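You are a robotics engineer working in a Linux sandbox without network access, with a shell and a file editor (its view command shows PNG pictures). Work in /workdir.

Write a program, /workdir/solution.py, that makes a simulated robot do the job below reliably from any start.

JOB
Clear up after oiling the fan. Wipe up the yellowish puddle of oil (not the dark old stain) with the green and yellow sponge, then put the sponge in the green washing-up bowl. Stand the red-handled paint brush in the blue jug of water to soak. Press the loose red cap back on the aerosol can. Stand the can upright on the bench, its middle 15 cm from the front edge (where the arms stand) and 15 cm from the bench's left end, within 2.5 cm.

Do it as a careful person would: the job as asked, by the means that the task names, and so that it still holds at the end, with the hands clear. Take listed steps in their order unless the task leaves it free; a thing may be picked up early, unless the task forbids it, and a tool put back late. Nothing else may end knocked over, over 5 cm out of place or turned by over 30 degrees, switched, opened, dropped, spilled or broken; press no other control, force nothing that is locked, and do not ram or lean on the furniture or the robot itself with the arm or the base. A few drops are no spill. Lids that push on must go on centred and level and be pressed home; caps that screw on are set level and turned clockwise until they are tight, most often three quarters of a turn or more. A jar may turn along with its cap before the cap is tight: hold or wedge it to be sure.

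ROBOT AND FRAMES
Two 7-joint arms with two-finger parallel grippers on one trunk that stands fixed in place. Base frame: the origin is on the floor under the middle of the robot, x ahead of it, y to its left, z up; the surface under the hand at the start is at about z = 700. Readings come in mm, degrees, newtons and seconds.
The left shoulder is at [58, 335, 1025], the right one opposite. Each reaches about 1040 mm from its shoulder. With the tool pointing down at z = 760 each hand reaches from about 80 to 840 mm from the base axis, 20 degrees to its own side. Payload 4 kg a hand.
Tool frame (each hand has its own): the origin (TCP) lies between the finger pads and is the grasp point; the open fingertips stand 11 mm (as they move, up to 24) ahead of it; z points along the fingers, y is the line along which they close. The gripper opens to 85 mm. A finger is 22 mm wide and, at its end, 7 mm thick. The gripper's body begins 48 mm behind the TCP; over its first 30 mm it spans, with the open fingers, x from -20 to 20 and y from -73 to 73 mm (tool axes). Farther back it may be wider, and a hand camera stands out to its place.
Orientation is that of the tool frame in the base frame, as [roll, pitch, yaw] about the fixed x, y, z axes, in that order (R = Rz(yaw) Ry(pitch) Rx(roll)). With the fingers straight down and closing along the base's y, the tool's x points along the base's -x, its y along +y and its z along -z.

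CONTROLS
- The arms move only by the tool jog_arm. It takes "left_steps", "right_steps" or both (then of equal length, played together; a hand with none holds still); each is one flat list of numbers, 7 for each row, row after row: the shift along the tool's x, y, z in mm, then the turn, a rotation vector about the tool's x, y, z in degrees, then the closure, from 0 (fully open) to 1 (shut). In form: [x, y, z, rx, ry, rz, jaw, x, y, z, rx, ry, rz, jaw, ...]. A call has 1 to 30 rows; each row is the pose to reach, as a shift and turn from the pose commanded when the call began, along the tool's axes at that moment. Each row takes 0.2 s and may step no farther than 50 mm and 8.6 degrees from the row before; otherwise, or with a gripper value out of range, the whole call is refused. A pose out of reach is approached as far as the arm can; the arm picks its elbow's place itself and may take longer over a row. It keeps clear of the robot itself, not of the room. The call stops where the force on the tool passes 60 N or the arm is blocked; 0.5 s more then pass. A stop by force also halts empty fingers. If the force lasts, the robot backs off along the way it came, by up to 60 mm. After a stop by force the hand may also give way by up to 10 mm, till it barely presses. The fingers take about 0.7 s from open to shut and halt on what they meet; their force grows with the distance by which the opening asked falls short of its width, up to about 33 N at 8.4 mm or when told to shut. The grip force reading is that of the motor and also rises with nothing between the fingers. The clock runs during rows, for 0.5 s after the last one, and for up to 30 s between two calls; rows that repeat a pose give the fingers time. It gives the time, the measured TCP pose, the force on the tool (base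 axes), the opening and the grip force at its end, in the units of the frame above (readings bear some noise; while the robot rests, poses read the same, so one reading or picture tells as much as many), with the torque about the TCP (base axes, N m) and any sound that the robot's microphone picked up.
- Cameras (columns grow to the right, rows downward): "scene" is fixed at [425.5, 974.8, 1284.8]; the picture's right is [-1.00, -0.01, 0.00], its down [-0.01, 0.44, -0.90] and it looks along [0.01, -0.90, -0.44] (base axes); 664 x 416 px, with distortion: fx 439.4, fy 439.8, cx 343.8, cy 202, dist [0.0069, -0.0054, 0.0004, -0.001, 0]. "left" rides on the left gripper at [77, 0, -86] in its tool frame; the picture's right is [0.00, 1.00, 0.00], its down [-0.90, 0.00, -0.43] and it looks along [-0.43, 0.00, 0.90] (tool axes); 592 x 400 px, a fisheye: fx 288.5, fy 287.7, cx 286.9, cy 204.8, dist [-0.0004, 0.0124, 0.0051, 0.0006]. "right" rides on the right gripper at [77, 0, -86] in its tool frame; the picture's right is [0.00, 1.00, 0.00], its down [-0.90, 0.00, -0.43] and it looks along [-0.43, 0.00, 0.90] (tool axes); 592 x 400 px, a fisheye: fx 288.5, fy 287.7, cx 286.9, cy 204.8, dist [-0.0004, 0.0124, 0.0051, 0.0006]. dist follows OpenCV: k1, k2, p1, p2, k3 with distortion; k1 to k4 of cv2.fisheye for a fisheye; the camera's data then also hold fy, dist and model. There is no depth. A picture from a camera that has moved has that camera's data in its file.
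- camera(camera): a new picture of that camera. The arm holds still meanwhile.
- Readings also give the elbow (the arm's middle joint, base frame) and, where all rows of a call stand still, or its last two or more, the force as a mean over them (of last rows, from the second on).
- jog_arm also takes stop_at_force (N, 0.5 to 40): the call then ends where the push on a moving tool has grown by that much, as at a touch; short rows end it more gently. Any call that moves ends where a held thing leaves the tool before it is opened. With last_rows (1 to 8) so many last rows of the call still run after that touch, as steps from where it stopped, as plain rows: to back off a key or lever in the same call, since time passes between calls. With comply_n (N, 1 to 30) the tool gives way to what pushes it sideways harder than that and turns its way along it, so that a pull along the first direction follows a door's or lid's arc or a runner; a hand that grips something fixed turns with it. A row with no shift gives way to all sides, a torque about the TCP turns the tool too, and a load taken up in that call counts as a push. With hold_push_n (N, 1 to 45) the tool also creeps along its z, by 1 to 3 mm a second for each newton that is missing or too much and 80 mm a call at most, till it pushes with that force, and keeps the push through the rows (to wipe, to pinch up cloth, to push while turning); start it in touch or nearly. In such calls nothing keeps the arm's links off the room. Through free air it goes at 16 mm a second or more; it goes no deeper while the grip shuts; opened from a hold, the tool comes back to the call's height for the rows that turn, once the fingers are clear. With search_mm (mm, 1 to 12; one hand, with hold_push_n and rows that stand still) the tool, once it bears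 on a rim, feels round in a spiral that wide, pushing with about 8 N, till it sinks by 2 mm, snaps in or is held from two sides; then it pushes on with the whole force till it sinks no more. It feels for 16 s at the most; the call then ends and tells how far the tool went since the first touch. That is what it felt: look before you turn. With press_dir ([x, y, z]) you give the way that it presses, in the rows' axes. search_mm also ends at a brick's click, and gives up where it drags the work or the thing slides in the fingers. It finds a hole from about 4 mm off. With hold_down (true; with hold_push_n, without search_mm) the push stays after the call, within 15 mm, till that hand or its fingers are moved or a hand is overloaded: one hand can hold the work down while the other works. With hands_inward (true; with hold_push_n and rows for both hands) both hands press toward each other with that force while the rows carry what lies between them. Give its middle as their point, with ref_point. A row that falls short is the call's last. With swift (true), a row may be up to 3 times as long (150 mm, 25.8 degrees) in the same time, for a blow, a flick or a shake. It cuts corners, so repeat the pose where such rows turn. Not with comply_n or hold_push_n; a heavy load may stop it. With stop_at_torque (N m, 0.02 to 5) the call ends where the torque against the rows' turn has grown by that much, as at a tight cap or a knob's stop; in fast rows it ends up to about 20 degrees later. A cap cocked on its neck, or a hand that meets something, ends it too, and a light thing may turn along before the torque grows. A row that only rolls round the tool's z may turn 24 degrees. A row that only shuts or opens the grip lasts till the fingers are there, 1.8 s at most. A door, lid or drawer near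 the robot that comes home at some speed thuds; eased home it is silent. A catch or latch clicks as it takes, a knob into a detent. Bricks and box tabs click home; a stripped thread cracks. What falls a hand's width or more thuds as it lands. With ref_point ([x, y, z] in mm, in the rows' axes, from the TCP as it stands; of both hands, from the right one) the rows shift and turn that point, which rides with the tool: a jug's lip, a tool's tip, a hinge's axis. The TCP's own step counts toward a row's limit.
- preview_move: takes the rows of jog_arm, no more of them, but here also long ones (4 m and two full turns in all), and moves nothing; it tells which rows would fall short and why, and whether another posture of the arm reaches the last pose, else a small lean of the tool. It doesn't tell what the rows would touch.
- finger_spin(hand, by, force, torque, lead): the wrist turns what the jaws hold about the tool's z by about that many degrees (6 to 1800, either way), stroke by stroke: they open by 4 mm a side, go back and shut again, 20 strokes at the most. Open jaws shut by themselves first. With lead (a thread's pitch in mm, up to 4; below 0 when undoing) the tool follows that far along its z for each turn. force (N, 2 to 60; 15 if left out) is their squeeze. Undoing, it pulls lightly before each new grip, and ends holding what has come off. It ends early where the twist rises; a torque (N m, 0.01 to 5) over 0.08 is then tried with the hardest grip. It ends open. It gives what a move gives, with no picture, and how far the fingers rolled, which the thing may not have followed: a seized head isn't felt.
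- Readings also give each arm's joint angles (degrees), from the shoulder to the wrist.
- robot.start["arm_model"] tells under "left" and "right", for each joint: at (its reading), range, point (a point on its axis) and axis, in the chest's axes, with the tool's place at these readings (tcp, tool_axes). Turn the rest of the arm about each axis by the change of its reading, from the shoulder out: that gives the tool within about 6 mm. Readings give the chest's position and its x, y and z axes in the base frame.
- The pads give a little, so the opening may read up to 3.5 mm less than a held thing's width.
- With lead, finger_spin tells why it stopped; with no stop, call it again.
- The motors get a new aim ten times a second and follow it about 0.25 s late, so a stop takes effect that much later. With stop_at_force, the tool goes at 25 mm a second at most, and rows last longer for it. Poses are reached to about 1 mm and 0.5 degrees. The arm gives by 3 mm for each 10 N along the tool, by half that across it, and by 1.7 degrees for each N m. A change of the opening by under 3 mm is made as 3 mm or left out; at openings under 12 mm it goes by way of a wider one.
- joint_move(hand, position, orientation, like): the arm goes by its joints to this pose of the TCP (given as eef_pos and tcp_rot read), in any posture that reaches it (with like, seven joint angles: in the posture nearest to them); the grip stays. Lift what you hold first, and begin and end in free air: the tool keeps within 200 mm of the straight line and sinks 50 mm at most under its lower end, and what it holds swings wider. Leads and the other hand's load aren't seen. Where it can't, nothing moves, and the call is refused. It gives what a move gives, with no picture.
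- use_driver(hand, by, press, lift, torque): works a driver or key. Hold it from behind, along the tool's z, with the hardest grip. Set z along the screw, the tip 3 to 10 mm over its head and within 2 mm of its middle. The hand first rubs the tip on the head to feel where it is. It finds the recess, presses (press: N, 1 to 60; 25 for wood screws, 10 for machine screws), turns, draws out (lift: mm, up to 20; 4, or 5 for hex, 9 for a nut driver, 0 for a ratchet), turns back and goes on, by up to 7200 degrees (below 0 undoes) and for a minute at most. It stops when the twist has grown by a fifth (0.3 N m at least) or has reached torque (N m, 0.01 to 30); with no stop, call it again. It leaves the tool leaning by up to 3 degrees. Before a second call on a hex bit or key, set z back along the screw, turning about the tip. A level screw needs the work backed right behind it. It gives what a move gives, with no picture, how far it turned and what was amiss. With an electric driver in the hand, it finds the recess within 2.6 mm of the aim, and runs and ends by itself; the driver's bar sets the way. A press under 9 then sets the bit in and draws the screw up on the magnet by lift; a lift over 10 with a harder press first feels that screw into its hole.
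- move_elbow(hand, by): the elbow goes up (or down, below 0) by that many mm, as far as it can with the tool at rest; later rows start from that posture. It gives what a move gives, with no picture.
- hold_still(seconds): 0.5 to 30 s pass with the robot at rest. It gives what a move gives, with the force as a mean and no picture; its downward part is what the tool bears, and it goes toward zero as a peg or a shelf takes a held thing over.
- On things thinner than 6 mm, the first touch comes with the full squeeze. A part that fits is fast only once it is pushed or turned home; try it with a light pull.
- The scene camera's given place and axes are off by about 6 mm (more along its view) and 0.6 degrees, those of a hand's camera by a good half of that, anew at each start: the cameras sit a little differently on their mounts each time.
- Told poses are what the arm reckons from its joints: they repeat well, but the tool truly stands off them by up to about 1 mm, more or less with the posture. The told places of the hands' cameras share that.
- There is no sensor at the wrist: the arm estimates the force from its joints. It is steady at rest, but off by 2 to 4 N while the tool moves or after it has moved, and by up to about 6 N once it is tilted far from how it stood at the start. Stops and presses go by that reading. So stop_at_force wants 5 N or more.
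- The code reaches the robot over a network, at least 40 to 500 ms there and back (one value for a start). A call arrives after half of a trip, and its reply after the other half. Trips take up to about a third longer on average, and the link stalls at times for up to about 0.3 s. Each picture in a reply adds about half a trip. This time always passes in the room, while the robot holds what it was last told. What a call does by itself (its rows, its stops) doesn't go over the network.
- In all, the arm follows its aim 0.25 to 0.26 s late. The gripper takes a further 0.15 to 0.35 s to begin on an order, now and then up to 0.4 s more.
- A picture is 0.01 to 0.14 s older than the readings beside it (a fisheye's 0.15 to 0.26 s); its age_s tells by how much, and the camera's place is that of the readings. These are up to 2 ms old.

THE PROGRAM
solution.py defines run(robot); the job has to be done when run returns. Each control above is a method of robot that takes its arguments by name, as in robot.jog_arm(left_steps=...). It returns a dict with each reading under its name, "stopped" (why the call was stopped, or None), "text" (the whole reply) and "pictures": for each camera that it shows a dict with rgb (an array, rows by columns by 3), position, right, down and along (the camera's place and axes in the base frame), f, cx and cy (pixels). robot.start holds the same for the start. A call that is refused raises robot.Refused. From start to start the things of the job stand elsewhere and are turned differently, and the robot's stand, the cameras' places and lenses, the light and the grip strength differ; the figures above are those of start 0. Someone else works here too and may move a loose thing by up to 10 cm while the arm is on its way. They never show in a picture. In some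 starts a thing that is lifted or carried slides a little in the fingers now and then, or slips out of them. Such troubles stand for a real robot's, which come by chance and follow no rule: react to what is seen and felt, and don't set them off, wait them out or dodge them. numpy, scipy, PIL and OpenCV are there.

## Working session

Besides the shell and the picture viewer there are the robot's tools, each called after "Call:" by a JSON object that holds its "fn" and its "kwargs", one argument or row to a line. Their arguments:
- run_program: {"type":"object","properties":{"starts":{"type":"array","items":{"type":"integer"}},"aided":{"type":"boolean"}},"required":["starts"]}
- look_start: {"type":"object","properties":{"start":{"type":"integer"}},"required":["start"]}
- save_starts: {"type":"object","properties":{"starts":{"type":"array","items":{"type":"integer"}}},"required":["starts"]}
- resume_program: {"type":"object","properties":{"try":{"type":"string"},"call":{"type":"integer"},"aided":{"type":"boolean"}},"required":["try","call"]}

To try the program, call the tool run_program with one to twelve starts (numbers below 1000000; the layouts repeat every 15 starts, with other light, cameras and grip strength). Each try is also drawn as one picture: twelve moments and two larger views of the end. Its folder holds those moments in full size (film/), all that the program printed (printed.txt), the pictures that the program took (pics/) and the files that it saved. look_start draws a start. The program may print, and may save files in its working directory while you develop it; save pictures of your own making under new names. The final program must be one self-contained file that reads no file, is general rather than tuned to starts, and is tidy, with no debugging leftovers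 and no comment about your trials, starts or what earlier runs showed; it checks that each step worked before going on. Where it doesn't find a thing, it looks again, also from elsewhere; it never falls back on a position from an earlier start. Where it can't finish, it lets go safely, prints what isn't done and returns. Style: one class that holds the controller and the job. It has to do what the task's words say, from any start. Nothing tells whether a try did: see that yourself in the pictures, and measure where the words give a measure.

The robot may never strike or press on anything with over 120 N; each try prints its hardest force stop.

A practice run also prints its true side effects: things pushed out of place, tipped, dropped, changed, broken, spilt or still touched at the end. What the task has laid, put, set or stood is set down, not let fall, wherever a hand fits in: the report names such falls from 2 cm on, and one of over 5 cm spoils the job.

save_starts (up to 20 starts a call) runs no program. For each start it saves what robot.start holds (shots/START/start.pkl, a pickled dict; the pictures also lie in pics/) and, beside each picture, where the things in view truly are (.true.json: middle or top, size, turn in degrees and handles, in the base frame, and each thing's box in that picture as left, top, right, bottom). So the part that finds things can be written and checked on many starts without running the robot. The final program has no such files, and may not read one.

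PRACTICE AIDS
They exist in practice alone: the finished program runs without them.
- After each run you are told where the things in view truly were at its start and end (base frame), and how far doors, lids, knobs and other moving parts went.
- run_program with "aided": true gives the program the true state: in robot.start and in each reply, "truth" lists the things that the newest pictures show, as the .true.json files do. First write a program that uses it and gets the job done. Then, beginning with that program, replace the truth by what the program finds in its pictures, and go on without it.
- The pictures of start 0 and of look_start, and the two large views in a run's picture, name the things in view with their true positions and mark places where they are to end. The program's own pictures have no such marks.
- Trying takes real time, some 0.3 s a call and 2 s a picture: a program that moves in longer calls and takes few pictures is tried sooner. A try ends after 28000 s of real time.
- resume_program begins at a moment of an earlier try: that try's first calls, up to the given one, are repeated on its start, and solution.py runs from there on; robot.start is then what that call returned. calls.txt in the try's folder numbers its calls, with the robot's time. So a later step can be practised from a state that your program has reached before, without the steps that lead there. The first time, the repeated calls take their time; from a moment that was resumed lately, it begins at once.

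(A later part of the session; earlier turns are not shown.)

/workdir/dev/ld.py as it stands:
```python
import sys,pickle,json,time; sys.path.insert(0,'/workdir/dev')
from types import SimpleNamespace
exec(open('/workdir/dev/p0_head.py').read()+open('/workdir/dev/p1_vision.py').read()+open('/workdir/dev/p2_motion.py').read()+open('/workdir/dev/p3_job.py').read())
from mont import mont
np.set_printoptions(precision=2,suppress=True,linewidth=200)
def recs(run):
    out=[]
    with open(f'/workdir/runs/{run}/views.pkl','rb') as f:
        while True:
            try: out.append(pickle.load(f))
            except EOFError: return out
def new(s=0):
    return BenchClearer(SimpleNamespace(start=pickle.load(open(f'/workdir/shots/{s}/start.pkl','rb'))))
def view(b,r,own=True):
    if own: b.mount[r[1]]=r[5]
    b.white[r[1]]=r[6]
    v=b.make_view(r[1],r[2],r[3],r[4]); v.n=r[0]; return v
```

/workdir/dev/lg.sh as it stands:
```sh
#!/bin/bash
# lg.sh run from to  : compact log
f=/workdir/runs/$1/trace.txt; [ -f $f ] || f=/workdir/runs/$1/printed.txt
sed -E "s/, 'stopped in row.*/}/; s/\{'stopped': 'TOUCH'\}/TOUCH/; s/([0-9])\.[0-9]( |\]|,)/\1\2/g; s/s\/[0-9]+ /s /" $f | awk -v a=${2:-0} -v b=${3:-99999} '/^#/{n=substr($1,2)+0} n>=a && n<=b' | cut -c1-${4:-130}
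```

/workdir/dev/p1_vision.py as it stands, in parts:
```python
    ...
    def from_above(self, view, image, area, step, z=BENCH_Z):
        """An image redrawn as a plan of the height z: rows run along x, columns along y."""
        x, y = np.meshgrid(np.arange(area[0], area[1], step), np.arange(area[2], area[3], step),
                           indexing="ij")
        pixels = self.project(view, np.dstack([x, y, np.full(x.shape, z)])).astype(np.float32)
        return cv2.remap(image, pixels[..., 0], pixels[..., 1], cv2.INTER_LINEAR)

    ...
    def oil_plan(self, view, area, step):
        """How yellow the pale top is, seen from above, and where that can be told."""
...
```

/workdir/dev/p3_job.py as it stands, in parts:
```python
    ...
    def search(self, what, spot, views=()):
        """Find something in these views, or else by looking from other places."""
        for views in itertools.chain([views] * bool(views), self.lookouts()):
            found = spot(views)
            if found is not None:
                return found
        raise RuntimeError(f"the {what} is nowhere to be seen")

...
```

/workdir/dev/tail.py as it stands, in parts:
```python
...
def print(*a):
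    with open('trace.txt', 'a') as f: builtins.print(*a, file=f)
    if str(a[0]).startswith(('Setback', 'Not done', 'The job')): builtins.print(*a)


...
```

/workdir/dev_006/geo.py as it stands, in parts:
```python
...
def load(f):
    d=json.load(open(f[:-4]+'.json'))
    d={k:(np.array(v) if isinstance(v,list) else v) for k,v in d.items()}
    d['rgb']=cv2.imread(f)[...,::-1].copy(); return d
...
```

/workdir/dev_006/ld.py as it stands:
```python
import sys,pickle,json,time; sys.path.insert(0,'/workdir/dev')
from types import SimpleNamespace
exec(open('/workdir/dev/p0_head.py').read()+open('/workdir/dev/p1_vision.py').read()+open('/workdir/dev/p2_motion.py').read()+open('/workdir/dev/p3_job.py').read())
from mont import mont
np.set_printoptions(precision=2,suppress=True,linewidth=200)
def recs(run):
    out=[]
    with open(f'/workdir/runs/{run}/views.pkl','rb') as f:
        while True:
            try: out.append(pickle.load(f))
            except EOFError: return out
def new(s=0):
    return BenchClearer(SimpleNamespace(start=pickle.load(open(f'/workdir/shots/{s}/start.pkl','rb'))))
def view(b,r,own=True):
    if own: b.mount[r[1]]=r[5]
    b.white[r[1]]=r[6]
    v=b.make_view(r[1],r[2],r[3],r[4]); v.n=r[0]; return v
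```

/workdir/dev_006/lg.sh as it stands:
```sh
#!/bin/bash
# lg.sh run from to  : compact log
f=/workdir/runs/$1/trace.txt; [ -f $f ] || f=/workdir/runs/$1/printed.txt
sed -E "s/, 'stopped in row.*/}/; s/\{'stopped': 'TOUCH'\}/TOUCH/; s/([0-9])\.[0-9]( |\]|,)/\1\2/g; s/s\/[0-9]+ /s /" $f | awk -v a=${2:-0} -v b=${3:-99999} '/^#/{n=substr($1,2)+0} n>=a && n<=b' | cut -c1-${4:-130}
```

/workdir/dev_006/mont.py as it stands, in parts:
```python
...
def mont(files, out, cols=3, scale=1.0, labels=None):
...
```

```bash
cd /workdir && python3 - <<'E'
import pickle
for n in range(30,45):
    s=pickle.load(open(f'/workdir/shots/{n}/start.pkl','rb'))
    print(n,[round(x) for x in s['left_joint angles']],[round(x) for x in s['right_joint angles']],[round(x) for x in s['right_eef_pos']],[round(x) for x in s['right_elbow']], s['chest position'])
E
grep -c "preview:" runs/007*/trace.txt; echo; dev/lg.sh 007_start32 24 62 150
```

```text
30 [-5, 17, -42, 75, 11, 92, 145] [-18, 16, -53, 80, 12, 90, 146] [418, -192, 1124] [161, -372, 1431] [-0.1, -0.1, 1024.6]
31 [18, 35, -22, 54, 13, 93, 144] [38, 26, 68, 82, -24, 88, -152] [495, -361, 1075] [215, -219, 1400] [0.0, 0.1, 1024.9]
32 [31, 11, -9, 74, 2, 96, 140] [-33, 18, -70, 87, 17, 87, 143] [408, -211, 1101] [162, -407, 1426] [-0.0, -0.1, 1025.0]
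33 [-3, 12, -31, 81, 6, 89, 152] [-3, 16, -38, 80, 10, 88, 146] [429, -163, 1108] [172, -343, 1430] [0.1, -0.1, 1024.8]
34 [2, 18, -35, 76, 10, 89, 145] [-19, 22, -44, 82, 15, 83, 155] [482, -251, 1069] [201, -387, 1417] [-0.0, 0.1, 1024.6]
35 [19, 36, -22, 53, 12, 93, 143] [31, 27, 68, 81, -25, 88, -145] [495, -414, 1075] [234, -237, 1396] [-0.1, 0.1, 1024.8]
36 [19, 23, -19, 80, 8, 78, 142] [-44, 23, -88, 84, 23, 95, 138] [395, -236, 1134] [166, -449, 1414] [0.0, 0.1, 1025.0]
37 [134, -38, 86, 86, 38, 96, 136] [17, 22, -22, 73, 8, 87, 142] [450, -93, 1093] [207, -291, 1417] [0.1, 0.1, 1024.7]
38 [-12, 12, -41, 80, 8, 91, 152] [-22, 18, -58, 86, 15, 85, 144] [418, -194, 1091] [169, -384, 1428] [-0.0, 0.1, 1024.8]
39 [8, 19, -30, 71, 9, 92, 144] [124, -30, 74, 93, 29, 95, 131] [384, -254, 1114] [181, -494, 1393] [0.1, 0.0, 1025.0]
40 [20, 22, -20, 69, 7, 90, 142] [-38, 28, -72, 84, 27, 87, 146] [467, -278, 1075] [208, -456, 1398] [-0.0, -0.1, 1025.0]
41 [7, 18, -30, 72, 9, 92, 145] [-23, 18, -60, 87, 16, 84, 143] [417, -194, 1084] [171, -387, 1427] [-0.1, 0.1, 1024.7]
42 [8, 20, -30, 72, 10, 91, 143] [-41, 28, -89, 89, 28, 90, 132] [402, -225, 1096] [195, -463, 1401] [0.1, -0.0, 1024.9]
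43 [28, 10, -12, 76, 2, 94, 140] [-50, 29, -84, 84, 29, 92, 148] [443, -315, 1100] [180, -488, 1396] [0.0, -0.0, 1024.7]
44 [15, 20, -24, 68, 8, 93, 143] [-50, 32, -87, 88, 32, 90, 144] [443, -315, 1078] [192, -504, 1384] [0.1, 0.1, 1024.7]
runs/007_start31/trace.txt:9
runs/007_start32/trace.txt:0
runs/007_start33/trace.txt:11
runs/007_start35/trace.txt:6
runs/007_start36/trace.txt:17
runs/007_start37/trace.txt:1
runs/007_start38/trace.txt:0
runs/007_start39/trace.txt:245
runs/007_start40/trace.txt:0
runs/007_start42/trace.txt:4
runs/007_start43/trace.txt:0
runs/007_start44/trace.txt:3

#24 look left 
  = spot_corner([v,v,v]) (220,402,700 -0d) q0.19
  = spot(bowl,[v,v,v]) (754,236,700 14d) q0.97
  = spot(jug,[v,v,v]) (392,-385,700 160d) q0.85
  = spot(cap,[v,v,v]) (540,-19,700 10d) q0.94
  = spot(brush,[v,v,v]) (681,-153,700 173d) q0.90
  = spot(sponge,[v,v,v]) (574,-256,700 164d) q0.97
  = spot(can,[v,v,v]) (410,-80,700 0d) q0.45
  = spot_puddle([v,v,v]) [939 pts [349, 22]] 
> wipe_oil()
> pick(left,sponge,FINE)
#26 49s l [541 -247 909 -16 19 -5] F[0 -1 -2] o85 g0  
#27 look left 
#28 51s l [541 -247 817 -16 19 -6] F[-0 -1 0] o85 g0  
#29 look left 
  = relocate(sponge,v29) (575,-257,700 163d) q0.68
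#30 52s l [555 -249 783 -17 19 -5] F[0 -0 -0] o85 g0  
#31 55s l [570 -255 736 -16 18 -5] F[2 -1 -1] o85 g0 [10] 
#32 57s l [571 -256 739 -16 19 -6] F[-0 -0 1] o46 g5  
> lift(left,[571, -255, 736, -16, 19, -5],[543, -247, 816, -16, 19, -5])
#33 58s l [571 -254 743 -17 18 -5] F[-1 -1 -1] o45 g3  
#34 60s l [542 -248 826 -16 19 -6] F[-0 -1 -1] o45 g4  
  = pick(left,sponge,FINE) True 
#36 61s l [542 -247 940 -16 19 -5] F[-1 -2 -1] o45 g4  
#37 65s l [281 61 963 -29 -0 0] F[0 -1 -0] o45 g4  
#38 look left SLID [3, 0, -2][0, 0, -0]
  = oil_left(v38) [4633 pts [348, 24]] 
#40 70s l [352 31 940 -119 -10 -17] F[1 -1 -2] o45 g3  
#41 71s l [353 32 885 -120 -10 -16] F[0 0 -1] o45 g4  
#42 look left 
  = relocate(can,v42) (412,-80,700 0d) q0.39
#43 73s l [352 32 761 -120 -10 -16] F[0 -1 -1] o45 g4  
#44 76s l [353 31 734 -120 -10 -17] F[2 -2 6] o46 g6 [15] 
#45 78s l [353 31 733 -119 -10 -17] F[2 -2 6] o46 g7  
#46 85s l [355 29 734 -120 -9 -17] F[2 -3 4] o46 g6  
#47 86s l [351 33 761 -119 -10 -17] F[-0 -1 -2] o45 g4  
#49 89s l [388 91 964 -120 -0 -0] F[-1 -1 -1] o45 g4  
#50 look left 
  = oil_left(v50) [27 pts [346, -45]] 
Setback: the left hand finds no way to set the sponge there
> withdraw()
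#51 90s l [387 91 963 -120 -0 -0] F[-1 -1 -1] o45 g4  
> put_aside(left,left)
#53 93s l [362 148 780 -120 -10 -17] F[0 -1 -0] o45 g3  
#54 look left 
#55 94s l [362 148 764 -119 -10 -17] F[-0 -0 -2] o45 g4  
#56 97s l [362 147 735 -119 -9 -17] F[0 -1 4] o46 g6 [7] 
#57 100s l [362 146 736 -119 -9 -17] F[2 -0 -2] o85 g0  
#58 101s l [373 166 795 -119 -9 -17] F[-0 -2 -2] o85 g0  
> wipe_oil()
> pick(left,sponge,FINE)
#60 103s l [377 169 909 -120 -10 -17] F[1 -2 -1] o85 g0  
#61 look left 
#62 104s l [377 170 816 -119 -9 -17] F[1 -2 -2] o85 g0  
```

```bash
cd /workdir && grep -h "oil_left\|spot_puddle" runs/007_start{32,44}/trace.txt; for s in 33 35 36 37 38 40 42 43; do echo $s $(grep -h "oil_left" runs/007_start$s/trace.txt | cut -c14-); done; dev/lg.sh 007_start44 24 75 130 | grep -v "^#.* [lr] \[" | head -60
```

```text
  = spot_puddle([v,v,v]) [939 pts [349.0, 22.0]] 
  = oil_left(v38) [4633 pts [348.0, 24.0]] 
  = oil_left(v50) [27 pts [346.0, -45.0]] 
  = oil_left(v71) [] 
  = oil_left(v92) [] 
  = oil_left(v113) [48 pts [339.0, -63.0]] 
  = spot_puddle([v,v,v]) [775 pts [399.0, 20.0]] 
  = oil_left(v65) [4300 pts [397.0, 21.0]] 
  = oil_left(v77) [119 pts [397.0, 56.0]] 
  = oil_left(v98) [932 pts [400.0, -62.0]] 
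  = oil_left(v119) [1018 pts [401.0, -73.0]] 
  = oil_left(v141) [824 pts [400.0, -88.0]] 
33 v66) [5271 pts [464.0, -237.0]] v81) []
35 v37) [3679 pts [401.0, -31.0]] v48) []
36 v81) [3626 pts [349.0, 19.0]] v97) []
37 v71) [4689 pts [347.0, 74.0]] v83) []
38 v64) [4355 pts [398.0, 69.0]] v76) []
40 v64) [4481 pts [347.0, 19.0]] v75) []
42 v62) [3665 pts [351.0, 18.0]] v80) []
43 v38) [3744 pts [354.0, -32.0]] v50) []
#24 look left 
  = spot_corner([v,v,v]) (268,402,700 -0d) q0.20
  = spot(bowl,[v,v,v]) (856,212,700 173d) q0.93
  = spot(jug,[v,v,v]) (413,-541,700 -50d) q0.82
  = spot(cap,[v,v,v]) (588,-19,700 -13d) q0.92
  = spot(brush,[v,v,v]) (725,-229,700 -13d) q0.84
  = spot(sponge,[v,v,v]) (819,-136,700 85d) q0.93
  = spot(can,[v,v,v]) (456,-90,700 0d) q0.46
  = spot_puddle([v,v,v]) [775 pts [399, 20]] 
> wipe_oil()
> pick(left,sponge,FINE)
> pick(right,sponge,ROUGH)
#29 look right 
#31 look right 
  = relocate(sponge,v31) (817,-134,700 84d) q0.81
> lift(right,[814, -141, 725, 71, 14, 42],[795, -199, 785, 71, 14, 42])
  = pick(right,sponge,ROUGH) True 
> put_aside(right,left)
#41 look right SLID [-2, 0, 16][-0, 0, -0]
#44 look right 
> pick(left,sponge,FINE)
#54 look left 
#56 look left 
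  = relocate(sponge,v56) (368,134,700 84d) q0.89
> lift(left,[368, 130, 736, 84, 2, 19],[365, 101, 816, 84, 2, 19])
  = pick(left,sponge,FINE) True 
#65 look left 
  = oil_left(v65) [4300 pts [397, 21]] 
#69 look left 
  = relocate(can,v69) (456,-92,700 0d) q0.34
```

```bash
cd /workdir && cat > dev/oilv.py <<'E'
# oilv.py run:n,n ... -> plans round the puddle, with yellow map
import sys; sys.path.insert(0,'/workdir/dev')
from ld import *
import re
ims=[];lab=[]
for a in sys.argv[1:]:
    run,ns=a.split(':'); R={r[0]:r for r in recs(run)}; b=new(0)
    c=np.array(eval(re.search(r'spot_puddle.*pts (\[.*?\])',open(f'/workdir/runs/{run}/trace.txt').read()).group(1)))
    for n in ns.split(','):
        v=view(b,R[int(n)]); area=(c[0]-110,c[0]+110,c[1]-150,c[1]+110)
        rgb=b.from_above(v,v.rgb,area,1.0); y,u,red=b.oil_plan(v,area,1.0)
        y=y-np.percentile(y[u],35)
        m=np.dstack([np.clip(y*1500+60,0,255)]*3).astype(np.uint8); m[~u]=(90,0,0)
        ims.append(np.vstack([np.clip(rgb[...,::-1]*190,0,255).astype(np.uint8),m])); lab.append(run.split('start')[1]+':'+n)
mont(ims,'/tmp/m.png',6,0.85,lab)
E
python3 dev/oilv.py 007_start32:38,50,71,113 007_start44:65,77,98,119,141 007_start43:50 007_start40:75 007_start42:80
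```

```text
(no output)
```

View /tmp/m.png

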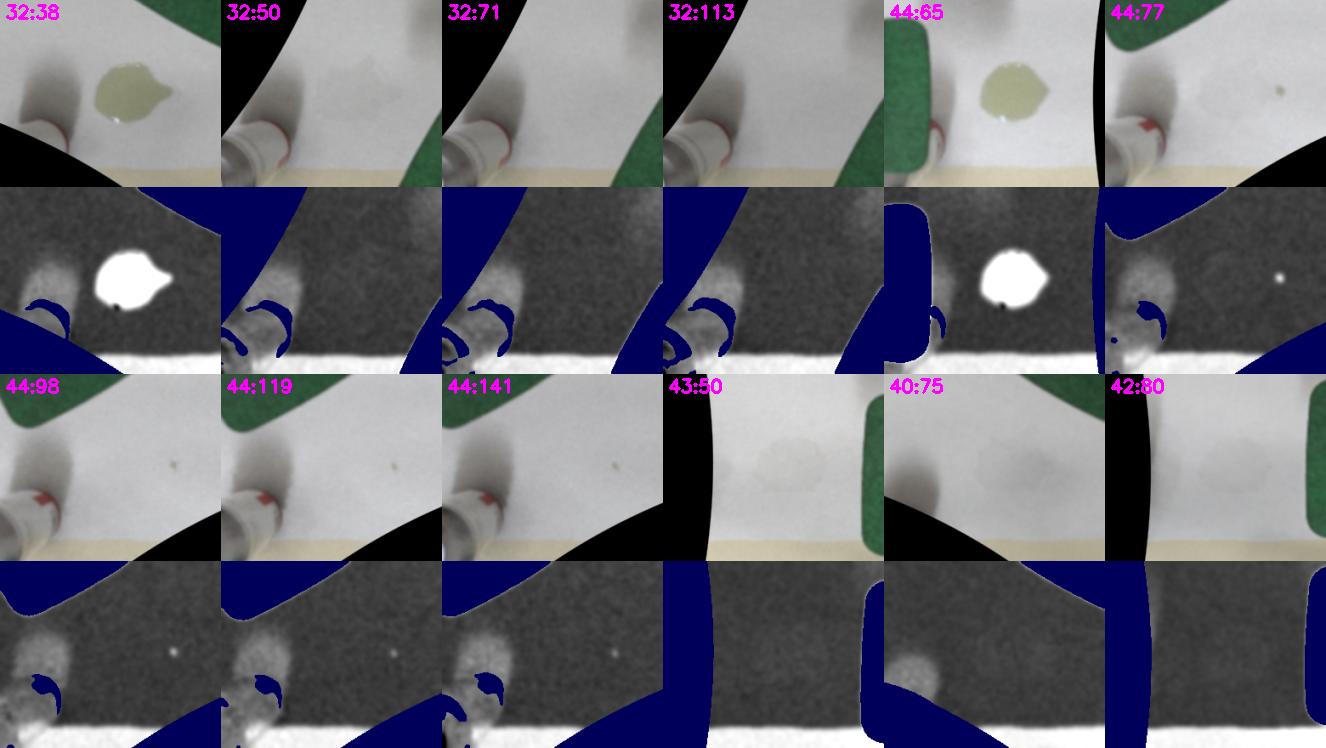

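```bash
cd /workdir && python3 - <<'E'
import sys; sys.path.insert(0,'/workdir/dev')
from ld import *
for run,n,pts in (('007_start44',77,[(397,56),(395,-75),(380,-75),(399,0)]),('007_start44',98,[(397,75),(395,-75),(380,-75)]),('007_start44',65,[(399,20)]),('007_start32',50,[(346,-50),(330,-65),(349,22)]),('007_start32',38,[(349,22)]),('007_start40',75,[(349,20),(375,-90)])):
    R={r[0]:r for r in recs(run)}; b=new(0); v=view(b,R[n]); area=(250,500,-150,150)
    rgb=b.from_above(v,v.rgb,area,1.0); y,u,red=b.oil_plan(v,area,1.0); g=cv2.GaussianBlur(rgb[...,1],(0,0),2)
    y0=np.percentile(y[u],35); g0=np.percentile(g[u],65); r0=np.median(red[u])
    for p in pts:
        i,j=p[0]-250,p[1]+150; w=y[i-6:i+7,j-6:j+7]; k=np.unravel_index(w.argmax(),w.shape); i+=k[0]-6; j+=k[1]-6
        print(run[-2:],n,p,f"yellow {y[i,j]-y0:.3f} dark {1-g[i,j]/g0:.3f} redder {red[i,j]-r0:.3f}")
E
dev/lg.sh 007_start44 66 78 110; echo; dev/lg.sh 007_start44 140 175 140 | grep -v "look"
```

```text
44 77 (397, 56) yellow 0.006 dark 0.015 redder -0.002
44 77 (395, -75) yellow 0.050 dark 0.329 redder 0.020
44 77 (380, -75) yellow 0.040 dark 0.278 redder 0.014
44 77 (399, 0) yellow 0.004 dark 0.021 redder -0.001
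44 98 (397, 75) yellow 0.072 dark 0.133 redder -0.007
44 98 (395, -75) yellow 0.050 dark 0.299 redder 0.014
44 98 (380, -75) yellow 0.043 dark 0.277 redder 0.011
44 65 (399, 20) yellow 0.196 dark 0.166 redder -0.010
32 50 (346, -50) yellow 0.057 dark 0.334 redder 0.016
32 50 (330, -65) yellow 0.037 dark 0.281 redder 0.014
32 50 (349, 22) yellow 0.008 dark 0.015 redder -0.002
32 38 (349, 22) yellow 0.190 dark 0.209 redder -0.012
40 75 (349, 20) yellow 0.005 dark 0.058 redder -0.001
40 75 (375, -90) yellow 0.049 dark 0.442 redder 0.030
#67 138s l [391 23 939 0 20 -0] F[0 -1 -1] o42 g3  
#68 139s l [391 23 888 0 19 0] F[0 -1 -0] o42 g4  
#69 look left 
  = relocate(can,v69) (456,-92,700 0d) q0.34
#70 142s l [391 23 760 0 20 0] F[1 0 -0] o42 g4  
#71 144s l [392 21 735 0 20 -0] F[-0 0 7] o43 g7 [15] 
#72 147s l [392 22 734 0 20 -0] F[-0 0 7] o43 g7  
#73 154s l [391 16 734 -0 20 -0] F[-1 -4 6] o43 g6  
#74 155s l [393 27 763 0 20 0] F[0 -0 -0] o42 g3  
#76 158s l [332 -17 964 30 -0 -0] F[-0 0 -1] o42 g4  
#77 look left 
  = relocate(can,v77) (458,-92,700 0d) q0.35
  = oil_left(v77) [119 pts [397, 56]] 
Setback: the left hand finds no way to set the sponge there
> withdraw()
#78 161s l [332 -17 964 30 -0 -0] F[-0 0 -1] o42 g4  
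> put_aside(left,left)

#140 258s l [331 -40 963 30 0 0] F[-0 0 -1] o43 g4  
  = relocate(can,v141) (458,-92,700 0d) q0.39
  = oil_left(v141) [824 pts [400, -88]] 
Setback: the left hand finds no way to set the sponge there
> withdraw()
#142 260s l [331 -40 963 30 0 0] F[-0 0 -0] o43 g4  
> put_aside(left,left)
#144 263s l [369 100 939 30 17 9] F[0 0 0] o43 g4  
#145 265s l [369 99 782 30 17 9] F[-0 -0 -0] o43 g4  
#148 268s l [367 97 791 30 17 9] F[0 -1 -1] o43 g4  
#150 270s l [367 98 773 30 17 9] F[1 -0 -0] o43 g3  
#151 274s l [366 97 744 30 17 10] F[0 -0 -0] o43 g5 [7] 
#152 276s l [366 97 743 30 17 10] F[0 -0 -1] o85 g0  
#153 278s l [346 87 804 30 17 10] F[0 -0 -0] o85 g0  
> stow_sponge()
> pick(left,sponge,FINE)
#155 280s l [344 85 909 30 17 9] F[1 -0 -0] o85 g0  
  = relocate(can,v156) (458,-92,700 0d) q0.43
#157 282s l [344 85 816 30 17 9] F[0 0 -1] o85 g0  
  = relocate(sponge,v158) (369,99,700 30d) q0.84
#159 284s l [349 88 784 30 17 10] F[0 0 -0] o85 g0  
#160 287s l [366 97 736 29 17 10] F[1 -0 -1] o85 g0 [10] 
#161 290s l [365 96 738 29 17 9] F[0 -0 3] o42 g5  
> lift(left,[365, 96, 736, 29, 17, 10],[340, 82, 816, 29, 17, 10])
#162 291s l [365 97 744 29 17 10] F[-0 -0 -0] o41 g5  
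#163 292s l [340 82 826 29 17 10] F[1 -0 -0] o41 g4  
  = pick(left,sponge,FINE) True 
> inspect(left,bowl)
#166 296s l [341 82 940 29 17 10] F[0 -0 -1] o41 g4  
#167 299s l [682 252 976 60 7 12] F[0 -0 -2] o41 g4  
  = relocate(bowl,v168) (855,209,700 172d) q0.88
  = inspect(left,bowl) (855,209,700 172d) 
#170 306s l [848 210 939 -8 19 -3] F[0 0 -0] o41 g4  
#171 307s l [849 209 910 -8 19 -3] F[1 0 -1] o41 g4  
#173 310s l [848 210 783 -8 20 -2] F[0 -0 -1] o41 g5  
#174 313s l [848 210 754 -8 19 -3] F[0 0 -0] o41 g4 [7] 
#175 316s l [848 210 755 -8 19 -3] F[0 0 -0] o84 g0  
```

```bash
cd /workdir && dev/lg.sh 007_start39 0 75 175 | grep -v "look\|spot" | awk '/preview/{c++; if(c>6) next} {print}' | head -60
```

```text
#3 4s r [426 -375 1067 119 -7 13] F[0 -1 0] o85 g0  
#6 8s r [493 -245 910 60 7 12] F[-0 -1 -0] o85 g0  
#7 9s r [494 -245 896 60 7 12] F[0 -0 -0] o85 g0  
#10 10s r [494 -245 911 60 7 12] F[-0 -1 -0] o85 g0  
#11 14s r [647 -170 1046 -0 14 0] F[-0 -2 -1] o85 g0  
#14 20s r [399 -429 1098 -0 0 0] F[0 -0 -1] o85 g0  
#17 24s l [363 319 1066 -130 -9 -11] F[1 1 0] o85 g0  
#20 28s l [502 8 916 -70 5 -14] F[-0 2 1] o85 g0  
#23 32s l [627 61 1077 0 15 0] F[0 0 0] o85 g0  
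> wipe_oil()
> pick(left,sponge,FINE)
> pick(right,sponge,ROUGH)
#26 60s l [399 429 1099 0 0 0] F[0 4 -1] o85 g0  
#28 65s r [870 -186 910 17 33 10] F[-1 -0 -0] o85 g0  
#30 67s r [872 -188 795 17 33 10] F[0 -2 -0] o85 g0  
  = relocate(sponge,v31) (922,-173,700 8d) q0.64
#32 68s r [888 -185 767 19 32 11] F[-2 -1 -1] o85 g0  
#33 71s r [916 -177 731 19 33 11] F[-3 -1 4] o86 g2 [10] 
#34 72s r [868 -190 790 20 32 12] F[-0 0 -2] o85 g0  
#36 76s r [871 -191 909 20 32 12] F[0 0 -0] o85 g0  
#38 78s r [869 -192 796 19 33 11] F[-1 1 -0] o85 g0  
  = relocate(sponge,v39) (922,-172,700 8d) q0.65
#40 79s r [888 -184 768 19 32 11] F[-0 0 0] o85 g0  
#41 82s r [915 -174 729 20 33 11] F[-1 -2 3] o85 g1 [10] 
#42 85s r [916 -174 730 20 33 11] F[-2 -0 4] o45 g7  
> lift(right,[915, -174, 726, 20, 32, 12],[869, -191, 795, 20, 32, 12])
#43 86s r [914 -174 733 19 33 12] F[-0 -1 1] o45 g6  
#44 88s r [868 -189 802 20 32 12] F[-1 0 -2] o44 g5  
  = pick(right,sponge,ROUGH) True 
> put_aside(right,left)
   preview: right hand would fall short: row 2, 3, 4 (row 2: joint 1 at its end (1 is at the shoulder); short by 198 mm and 2 degrees; another posture of the arm reaches the l
   preview: right hand would fall short: row 2, 3, 4 (row 2: joint 1 at its end (1 is at the shoulder); short by 242 mm and 3 degrees; another posture of the arm reaches the l
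   preview: right hand would fall short: row 3, 4, 5 (row 3: joint 1 at its end (1 is at the shoulder); short by 278 mm and 18 degrees; another posture of the arm reaches the 
   preview: right hand would fall short: row 2, 3, 4 (row 2: joint 1 at its end (1 is at the shoulder); short by 145 mm and 5 degrees; another posture of the arm reaches the l
   preview: right hand would fall short: row 2, 3, 4 (row 2: joint 1 at its end (1 is at the shoulder); short by 216 mm and 3 degrees; another posture of the arm reaches the l
   preview: right hand would fall short: row 2, 3, 4, 5 (row 2: joint 1 at its end (1 is at the shoulder); short by 12 mm and 1 degrees; another posture of the arm reaches the
Setback: the right hand finds no way to set the sponge there
> withdraw()
#65 94s r [869 -188 951 20 32 12] F[-1 -0 -0] o44 g5  
> put_aside(right,right)
Setback: the right hand finds no way to set the sponge there
> withdraw()
```

```bash
cd /workdir && grep -n "^>\|Setback" runs/007_start39/trace.txt | grep -v "withdraw\|put_aside\|no way" | head -50 | cut -c1-100; grep -n "heard\|stopped" runs/007_start39/trace.txt | cut -c1-220
```

```text
26:> wipe_oil()
27:> pick(left,sponge,FINE)
28:> pick(right,sponge,ROUGH)
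46:> lift(right,[915.2, -174.3, 726.2, 20.0, 32.9, 12.0],[869.3, -191.0, 795.8, 20.0, 32.9, 12.0])
120:> wipe_oil()
191:> wipe_oil()
262:> wipe_oil()
333:> stow_sponge()
399:Setback: the sponge is nowhere to be seen
402:> stow_sponge()
467:Setback: the sponge is nowhere to be seen
478:> stow_sponge()
479:> pick(left,sponge,FINE)
490:> lift(left,[300.0, 90.9, 736.3, 119.2, -9.8, 17.5],[314.2, 65.5, 816.1, 119.2, -9.8, 17.5])
494:> inspect(left,bowl)
511:> inspect(left,bowl)
517:> soak_brush()
518:> pick(right,brush,FINE)
523:> pick(right,brush,ROUGH)
532:> lift(right,[496.1, -225.0, 726.5, 80.9, 0.0, -0.0],[496.1, -225.0, 811.5, 80.9, 0.0, -0.0])
543:> pick(right,brush,FINE)
554:> lift(right,[397.8, -216.3, 726.5, -89.2, -0.0, -0.0],[397.8, -216.3, 811.5, -89.2, -0.0, -0.0]
558:> inspect(right,jug)
575:> inspect(right,jug)
672:Setback: the jug can't be made out
675:> soak_brush()
690:> pick(right,brush,FINE)
691:> pick(right,brush,ROUGH)
692:> pick(left,brush,ROUGH)
693:> drag_nearer(right,brush)
694:> drag_nearer(left,brush)
695:Setback: the brush is out of reach
698:> soak_brush()
699:> pick(right,brush,FINE)
700:> pick(right,brush,ROUGH)
701:> pick(left,brush,ROUGH)
702:> drag_nearer(right,brush)
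703:> drag_nearer(left,brush)
704:Setback: the brush is out of reach
707:> soak_brush()
708:> pick(right,brush,FINE)
709:> pick(right,brush,ROUGH)
710:> pick(left,brush,ROUGH)
711:> drag_nearer(right,brush)
712:> drag_nearer(left,brush)
713:Setback: the brush is out of reach
716:> cap_can()
717:> place_cap(left)
718:> pick(left,cap,FINE)
729:> lift(left,[537.8, -19.7, 731.7, -50.7, -0.0, -0.0],[537.8, -19.7, 816.7, -50.7, -0.0, -0.0])
571:#530 381s/1716 r [279.6 -378.8 890.2 -104.8 -20.5 -74.5] F[1.1 -1.5 4.2] o30.8 g32.1 [7] {'stopped': 'TOUCH', 'stopped in row 13 (right hand)': "the force on the tool changed by as much as was asked; the commanded po
743:#658 507s/1916 l [286.1 -99.8 863.0 -90.1 -0.1 -0.5] F[-0.7 2.4 1.0] o65.5 g19.9 [6] {'stopped': 'TOUCH', 'stopped in row 11 (left hand)': "the force on the tool changed by as much as was asked; the commanded pose no
754:#666 519s/1931 l [289.0 -103.6 902.2 -89.7 0.0 -0.2] F[-0.1 1.0 1.8] o0.0 g22.7 [6] {'stopped': 'TOUCH', 'stopped in row 12 (left hand)': "the force on the tool changed by as much as was asked; the commanded pose now
755:#667 520s/1934 l [289.7 -104.6 902.0 -89.7 0.0 -0.2] F[-0.4 2.5 0.4] o0.0 g23.0 [20] {'stopped': 'TOUCH', 'stopped in row 5 (left hand)': "the force on the tool changed by as much as was asked; the commanded pose now
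756:#668 523s/1938 l [289.2 -104.6 901.8 -89.5 0.4 -0.2] F[-1.2 2.2 2.0] o0.0 g21.7 [32] {'stopped': 'TOUCH', 'stopped in row 8 (left hand)': "the force on the tool changed by as much as was asked; the commanded pose now
757:#669 525s/1943 l [289.3 -104.8 901.6 -90.0 0.2 0.4] F[-2.0 2.6 2.8] o0.0 g22.3 [40] {'stopped': 'TOUCH', 'stopped in row 9 (left hand)': "the force on the tool changed by as much as was asked; the commanded pose now 
780:#687 546s/1976 l [370.1 250.5 851.6 -89.7 0.1 0.1] F[0.5 1.0 -0.1] o84.8 g0.0  {'heard': 'thud, thud'}
781:#688 548s/1978 l [370.3 250.6 916.9 -89.7 0.2 0.0] F[-1.3 3.5 1.2] o84.8 g0.1  {'heard': 'thud'}
```

View /workdir/runs/007_start39/film.png

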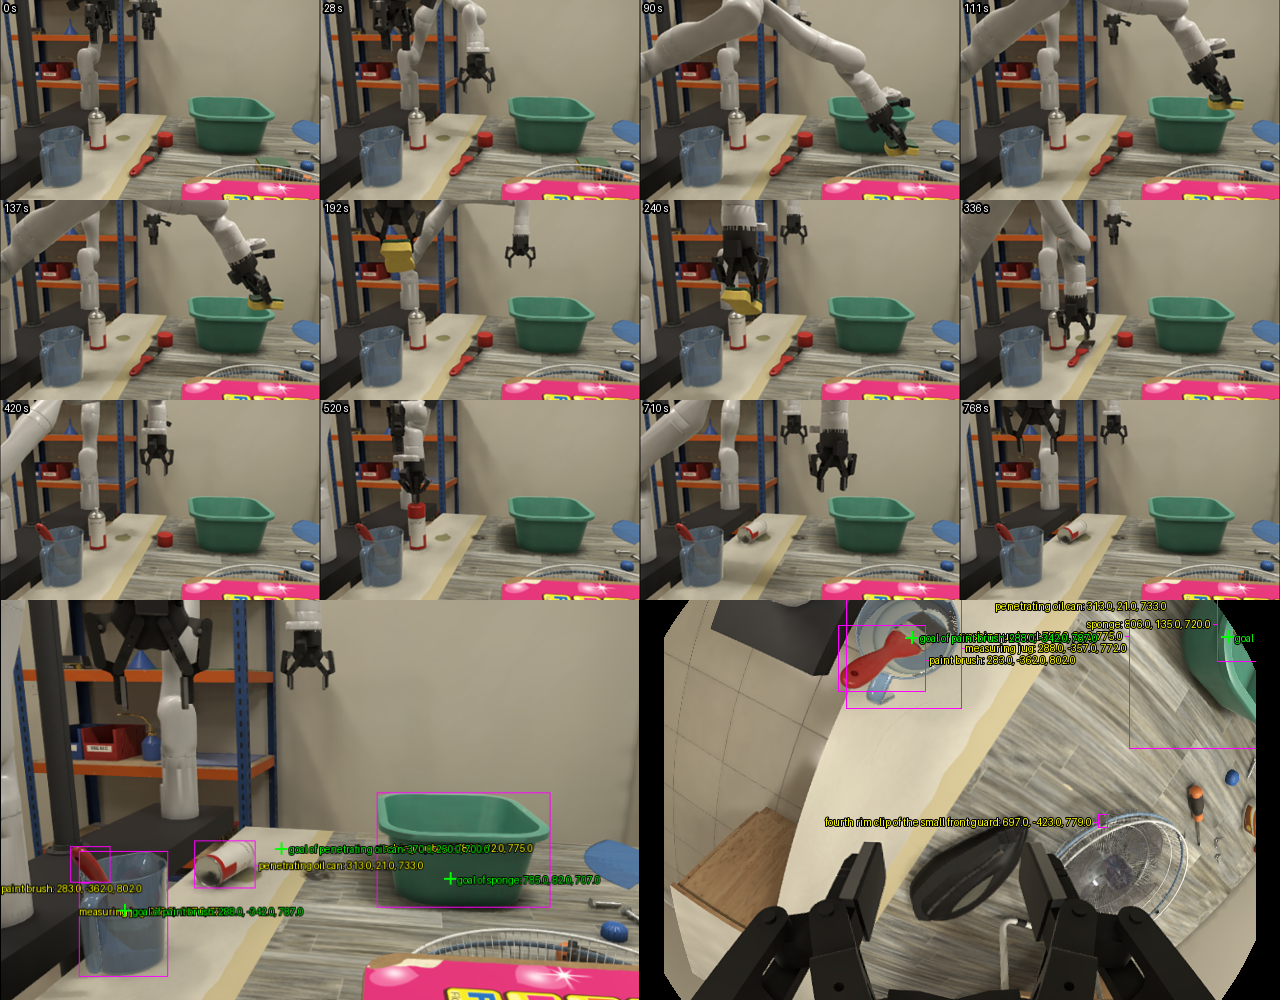

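```bash
cd /workdir && sed -E "s/, 'stopped in (row [0-9]+).*/ \1}/; s/s\/[0-9]+ /s /" runs/007_start39/trace.txt | sed -n 733,785p | cut -c1-150; echo; for s in 38 35 33 37 44 36 32 40 42 43; do echo "== $s"; sed -E "s/, 'stopped in (row [0-9]+)[^}]*('heard': '[a-z, ]*')?\}/ \1 \2}/; s/s\/[0-9]+ /s /" runs/007_start$s/trace.txt | grep -E "\[(20|32|40)\]|lift.*q" | cut -c1-170; done
```

```text
> inspect(left,can)
#651 497s l [537.8 -20.7 939.8 -50.8 0.0 0.0] F[-1.7 2.3 0.8] o62.5 g8.7  
#652 500s l [286.1 -24.8 941.5 -89.8 0.1 0.1] F[0.0 1.7 -0.6] o62.5 g8.2  
#653 look left 
  = nozzle_from_above(v653,(286,-100,700 0d)) (286,-100,700 0d) q0.52
  = relocate(can,v653) (286,-100,700 0d) q0.37
  = inspect(left,can) (286,-100,700 0d) q0.37
#655 501s l [285.7 -100.4 918.6 -89.8 0.1 0.2] F[0.4 2.2 0.1] o62.5 g8.0  
#656 look left 
#657 504s l [286.5 -99.7 874.8 -90.2 -0.2 -0.1] F[-0.4 2.1 -1.2] o65.5 g19.7 [7] 
#658 507s l [286.1 -99.8 863.0 -90.1 -0.1 -0.5] F[-0.7 2.4 1.0] o65.5 g19.9 [6] {'stopped': 'TOUCH' row 11}
#659 509s l [285.4 -100.9 863.2 -90.1 -0.1 -0.5] F[-2.0 2.9 0.7] o85.2 g0.0  
#660 510s l [286.3 -99.3 934.2 -90.1 -0.0 -0.2] F[-1.8 3.0 -1.2] o85.2 g0.1  
> press_cap(left)
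> inspect(left,capped can)
#662 512s l [284.6 -23.5 941.4 -89.7 0.1 0.2] F[-0.4 1.9 -0.6] o85.2 g0.2  
#663 look left 
  = relocate(capped can,v663) (289,-104,700 0d) q0.85
  = inspect(left,capped can) (289,-104,700 0d) 
#664 514s l [284.6 -23.6 940.6 -89.7 -0.0 0.4] F[-1.1 1.0 -1.6] o0.0 g23.1  
#665 516s l [289.7 -104.3 919.0 -89.7 0.0 -0.1] F[-0.6 0.0 -0.7] o0.0 g23.0  
#666 519s l [289.0 -103.6 902.2 -89.7 0.0 -0.2] F[-0.1 1.0 1.8] o0.0 g22.7 [6] {'stopped': 'TOUCH' row 12}
#667 520s l [289.7 -104.6 902.0 -89.7 0.0 -0.2] F[-0.4 2.5 0.4] o0.0 g23.0 [20] {'stopped': 'TOUCH' row 5}
#668 523s l [289.2 -104.6 901.8 -89.5 0.4 -0.2] F[-1.2 2.2 2.0] o0.0 g21.7 [32] {'stopped': 'TOUCH' row 8}
#669 525s l [289.3 -104.8 901.6 -90.0 0.2 0.4] F[-2.0 2.6 2.8] o0.0 g22.3 [40] {'stopped': 'TOUCH' row 9}
#670 526s l [290.2 -103.0 931.0 -89.6 -0.5 -0.2] F[-0.3 1.9 1.0] o0.0 g22.7  
#671 528s l [289.7 -103.1 930.6 -89.6 -0.5 -0.2] F[-0.8 2.9 1.6] o84.8 g0.0  
> pick(left,capped can,FINE)
#673 529s l [289.0 -103.5 942.7 -90.1 -0.0 -0.1] F[-0.8 -0.2 -1.9] o85.2 g0.0  
#674 look left 
#675 531s l [289.6 -104.8 942.3 -90.1 -0.0 -0.1] F[-1.2 0.4 0.1] o84.8 g0.0  
#676 look left 
  = relocate(capped can,v676) (289,-103,700 0d) q0.91
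#677 532s l [289.0 -103.1 908.7 -90.1 -0.0 -0.1] F[-0.6 0.4 0.6] o84.8 g0.0  
#678 535s l [288.4 -102.8 857.4 -89.8 -0.1 0.3] F[-0.1 1.2 -1.2] o84.8 g0.0 [10] 
#679 537s l [288.4 -102.8 857.8 -89.7 -0.1 0.2] F[-0.3 0.9 -0.6] o66.0 g31.0  
> lift(left,[288.6, -103.2, 857.7, -90.0, -0.0, 0.0],[288.6, -103.2, 942.7, -90.0, -0.0, 0.0])
#680 look left 
#681 538s l [288.2 -103.3 869.3 -89.8 -0.1 0.3] F[0.1 2.8 -0.8] o66.0 g31.0  
#682 look left 
  = lift(left,[288.6, -103.2, 857.7, -90.0, -0.0, 0.0],[288.6, -103.2, 942.7, -90.0, -0.0, 0.0]) None q[0.01,0.01]
  = pick(left,capped can,FINE) True q[0.01,0.01]
  = cap_can() None q[0.01,0.01]
> stand_can()
#684 542s l [371.5 249.8 868.9 -90.2 0.1 0.1] F[0.3 2.9 -0.9] o66.0 g30.9  
#685 look left 
#686 544s l [370.1 250.5 851.6 -89.7 0.1 0.1] F[0.5 1.0 -0.2] o66.0 g30.3 [7] 
#687 546s l [370.1 250.5 851.6 -89.7 0.1 0.1] F[0.5 1.0 -0.1] o84.8 g0.0  {'heard': 'thud, thud'}
#688 548s l [370.3 250.6 916.9 -89.7 0.2 0.0] F[-1.3 3.5 1.2] o84.8 g0.1  {'heard': 'thud'}
> inspect(left,capped can)
#690 549s l [370.2 326.8 941.0 -89.7 -0.3 -0.1] F[-0.7 2.5 -0.9] o84.8 g0.0  
#691 look left 
  = spot(capped can,[v691]) None q0.45

== 38
#250 430s l [354.1 -49.3 900.0 90.0 0.2 -0.1] F[0.7 1.2 -0.2] o0.0 g32.0 [20] {'stopped': 'TOUCH', 'heard': 'snap' row 6 }
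  = lift(left,[352.8, -49.5, 857.7, 90.0, 0.0, -0.0],[352.8, -49.5, 942.7, 90.0, 0.0, -0.0]) None q[0.04,0.05]
== 35
#196 292s l [452.1 -173.1 899.6 -30.3 0.2 -0.0] F[0.5 0.7 1.1] o0.0 g18.8 [20] {'stopped': 'TOUCH', 'heard': 'snap' row 8 }
  = lift(left,[450.6, -172.0, 857.7, -30.0, -0.0, -0.0],[450.6, -172.0, 942.7, -30.0, -0.0, -0.0]) None q[0.01,0.03]
== 33
#381 459s l [430.4 -39.9 900.1 -89.8 0.3 0.2] F[-1.7 0.3 1.4] o0.0 g20.5 [20] {'stopped': 'TOUCH', 'heard': 'snap' row 6 }
  = lift(left,[429.9, -39.2, 857.7, -90.0, -0.0, 0.0],[429.9, -39.2, 942.7, -90.0, -0.0, 0.0]) None q[0.11,0.12]
== 37
#263 356s l [430.3 161.5 899.3 0.1 0.3 -0.2] F[-0.1 0.1 1.0] o0.0 g33.7 [20] {'stopped': 'TOUCH', 'heard': 'snap' row 5 }
  = lift(left,[431.0, 162.0, 857.7, 0.0, 0.0, -0.0],[431.0, 162.0, 942.7, 0.0, 0.0, -0.0]) None q[0.07,0.07]
== 44
#284 482s l [453.8 -91.3 899.4 -89.7 0.3 -0.2] F[-1.3 -0.7 -1.2] o0.0 g28.3 [20] {'stopped': 'TOUCH', 'heard': 'snap' row 6 }
  = lift(left,[453.7, -89.6, 857.7, -90.0, -0.0, 0.0],[453.7, -89.6, 942.7, -90.0, -0.0, 0.0]) None q[0.07,0.09]
== 36
#351 504s l [301.6 -91.9 899.5 89.6 -0.2 0.1] F[0.4 -0.4 -0.9] o0.0 g28.7 [20] {'stopped': 'TOUCH', 'heard': 'snap' row 6 }
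  = lift(left,[300.8, -93.6, 857.7, 90.0, 0.0, -0.0],[300.8, -93.6, 942.7, 90.0, 0.0, -0.0]) None q[0.01,0.04]
== 32
#230 323s l [411.2 -81.1 899.9 -59.4 0.1 0.1] F[0.6 -1.4 -1.3] o0.0 g17.3 [20] {'stopped': 'TOUCH', 'heard': 'snap' row 6 }
  = lift(left,[409.9, -79.7, 857.7, -60.0, -0.0, -0.0],[409.9, -79.7, 942.7, -60.0, -0.0, -0.0]) None q[0.01,0.05]
== 40
#207 327s l [435.8 -106.4 899.1 90.0 -0.0 0.2] F[-0.5 -0.4 1.1] o0.0 g16.4 [20] {'stopped': 'TOUCH', 'heard': 'snap' row 6 }
#230 359s l [435.4 -105.9 899.1 89.9 -0.2 0.1] F[-1.1 0.2 1.2] o0.0 g16.1 [20] {'stopped': 'TOUCH' row 6 }
#231 361s l [434.7 -105.4 899.1 90.0 0.0 -0.2] F[-1.8 -1.0 1.1] o0.0 g16.3 [32] {'stopped': 'TOUCH' row 9 }
#232 364s l [436.6 -106.8 899.3 90.0 0.5 -0.3] F[-2.0 0.5 2.0] o0.0 g15.8 [40] {'stopped': 'TOUCH' row 10 }
  = lift(left,[434.0, -106.0, 857.7, 89.9, 0.0, -0.0],[434.0, -106.0, 942.7, 89.9, 0.0, -0.0]) None q[0.04,0.03]
== 42
#387 461s l [352.8 -115.0 899.3 90.0 -0.1 0.0] F[-0.8 1.5 2.0] o0.0 g17.4 [20] {'stopped': 'TOUCH', 'heard': 'snap' row 6 }
  = lift(left,[350.9, -113.7, 857.7, 90.0, 0.0, -0.0],[350.9, -113.7, 942.7, 90.0, 0.0, -0.0]) None q[0.10,0.11]
== 43
#146 230s l [353.7 -166.5 899.1 89.9 0.2 -0.0] F[-1.3 -0.1 0.4] o0.0 g26.7 [20] {'stopped': 'TOUCH', 'heard': 'snap' row 6 }
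  = lift(left,[353.0, -168.7, 857.7, 90.0, 0.0, -0.0],[353.0, -168.7, 942.7, 90.0, 0.0, -0.0]) None q[0.01,0.05]
```

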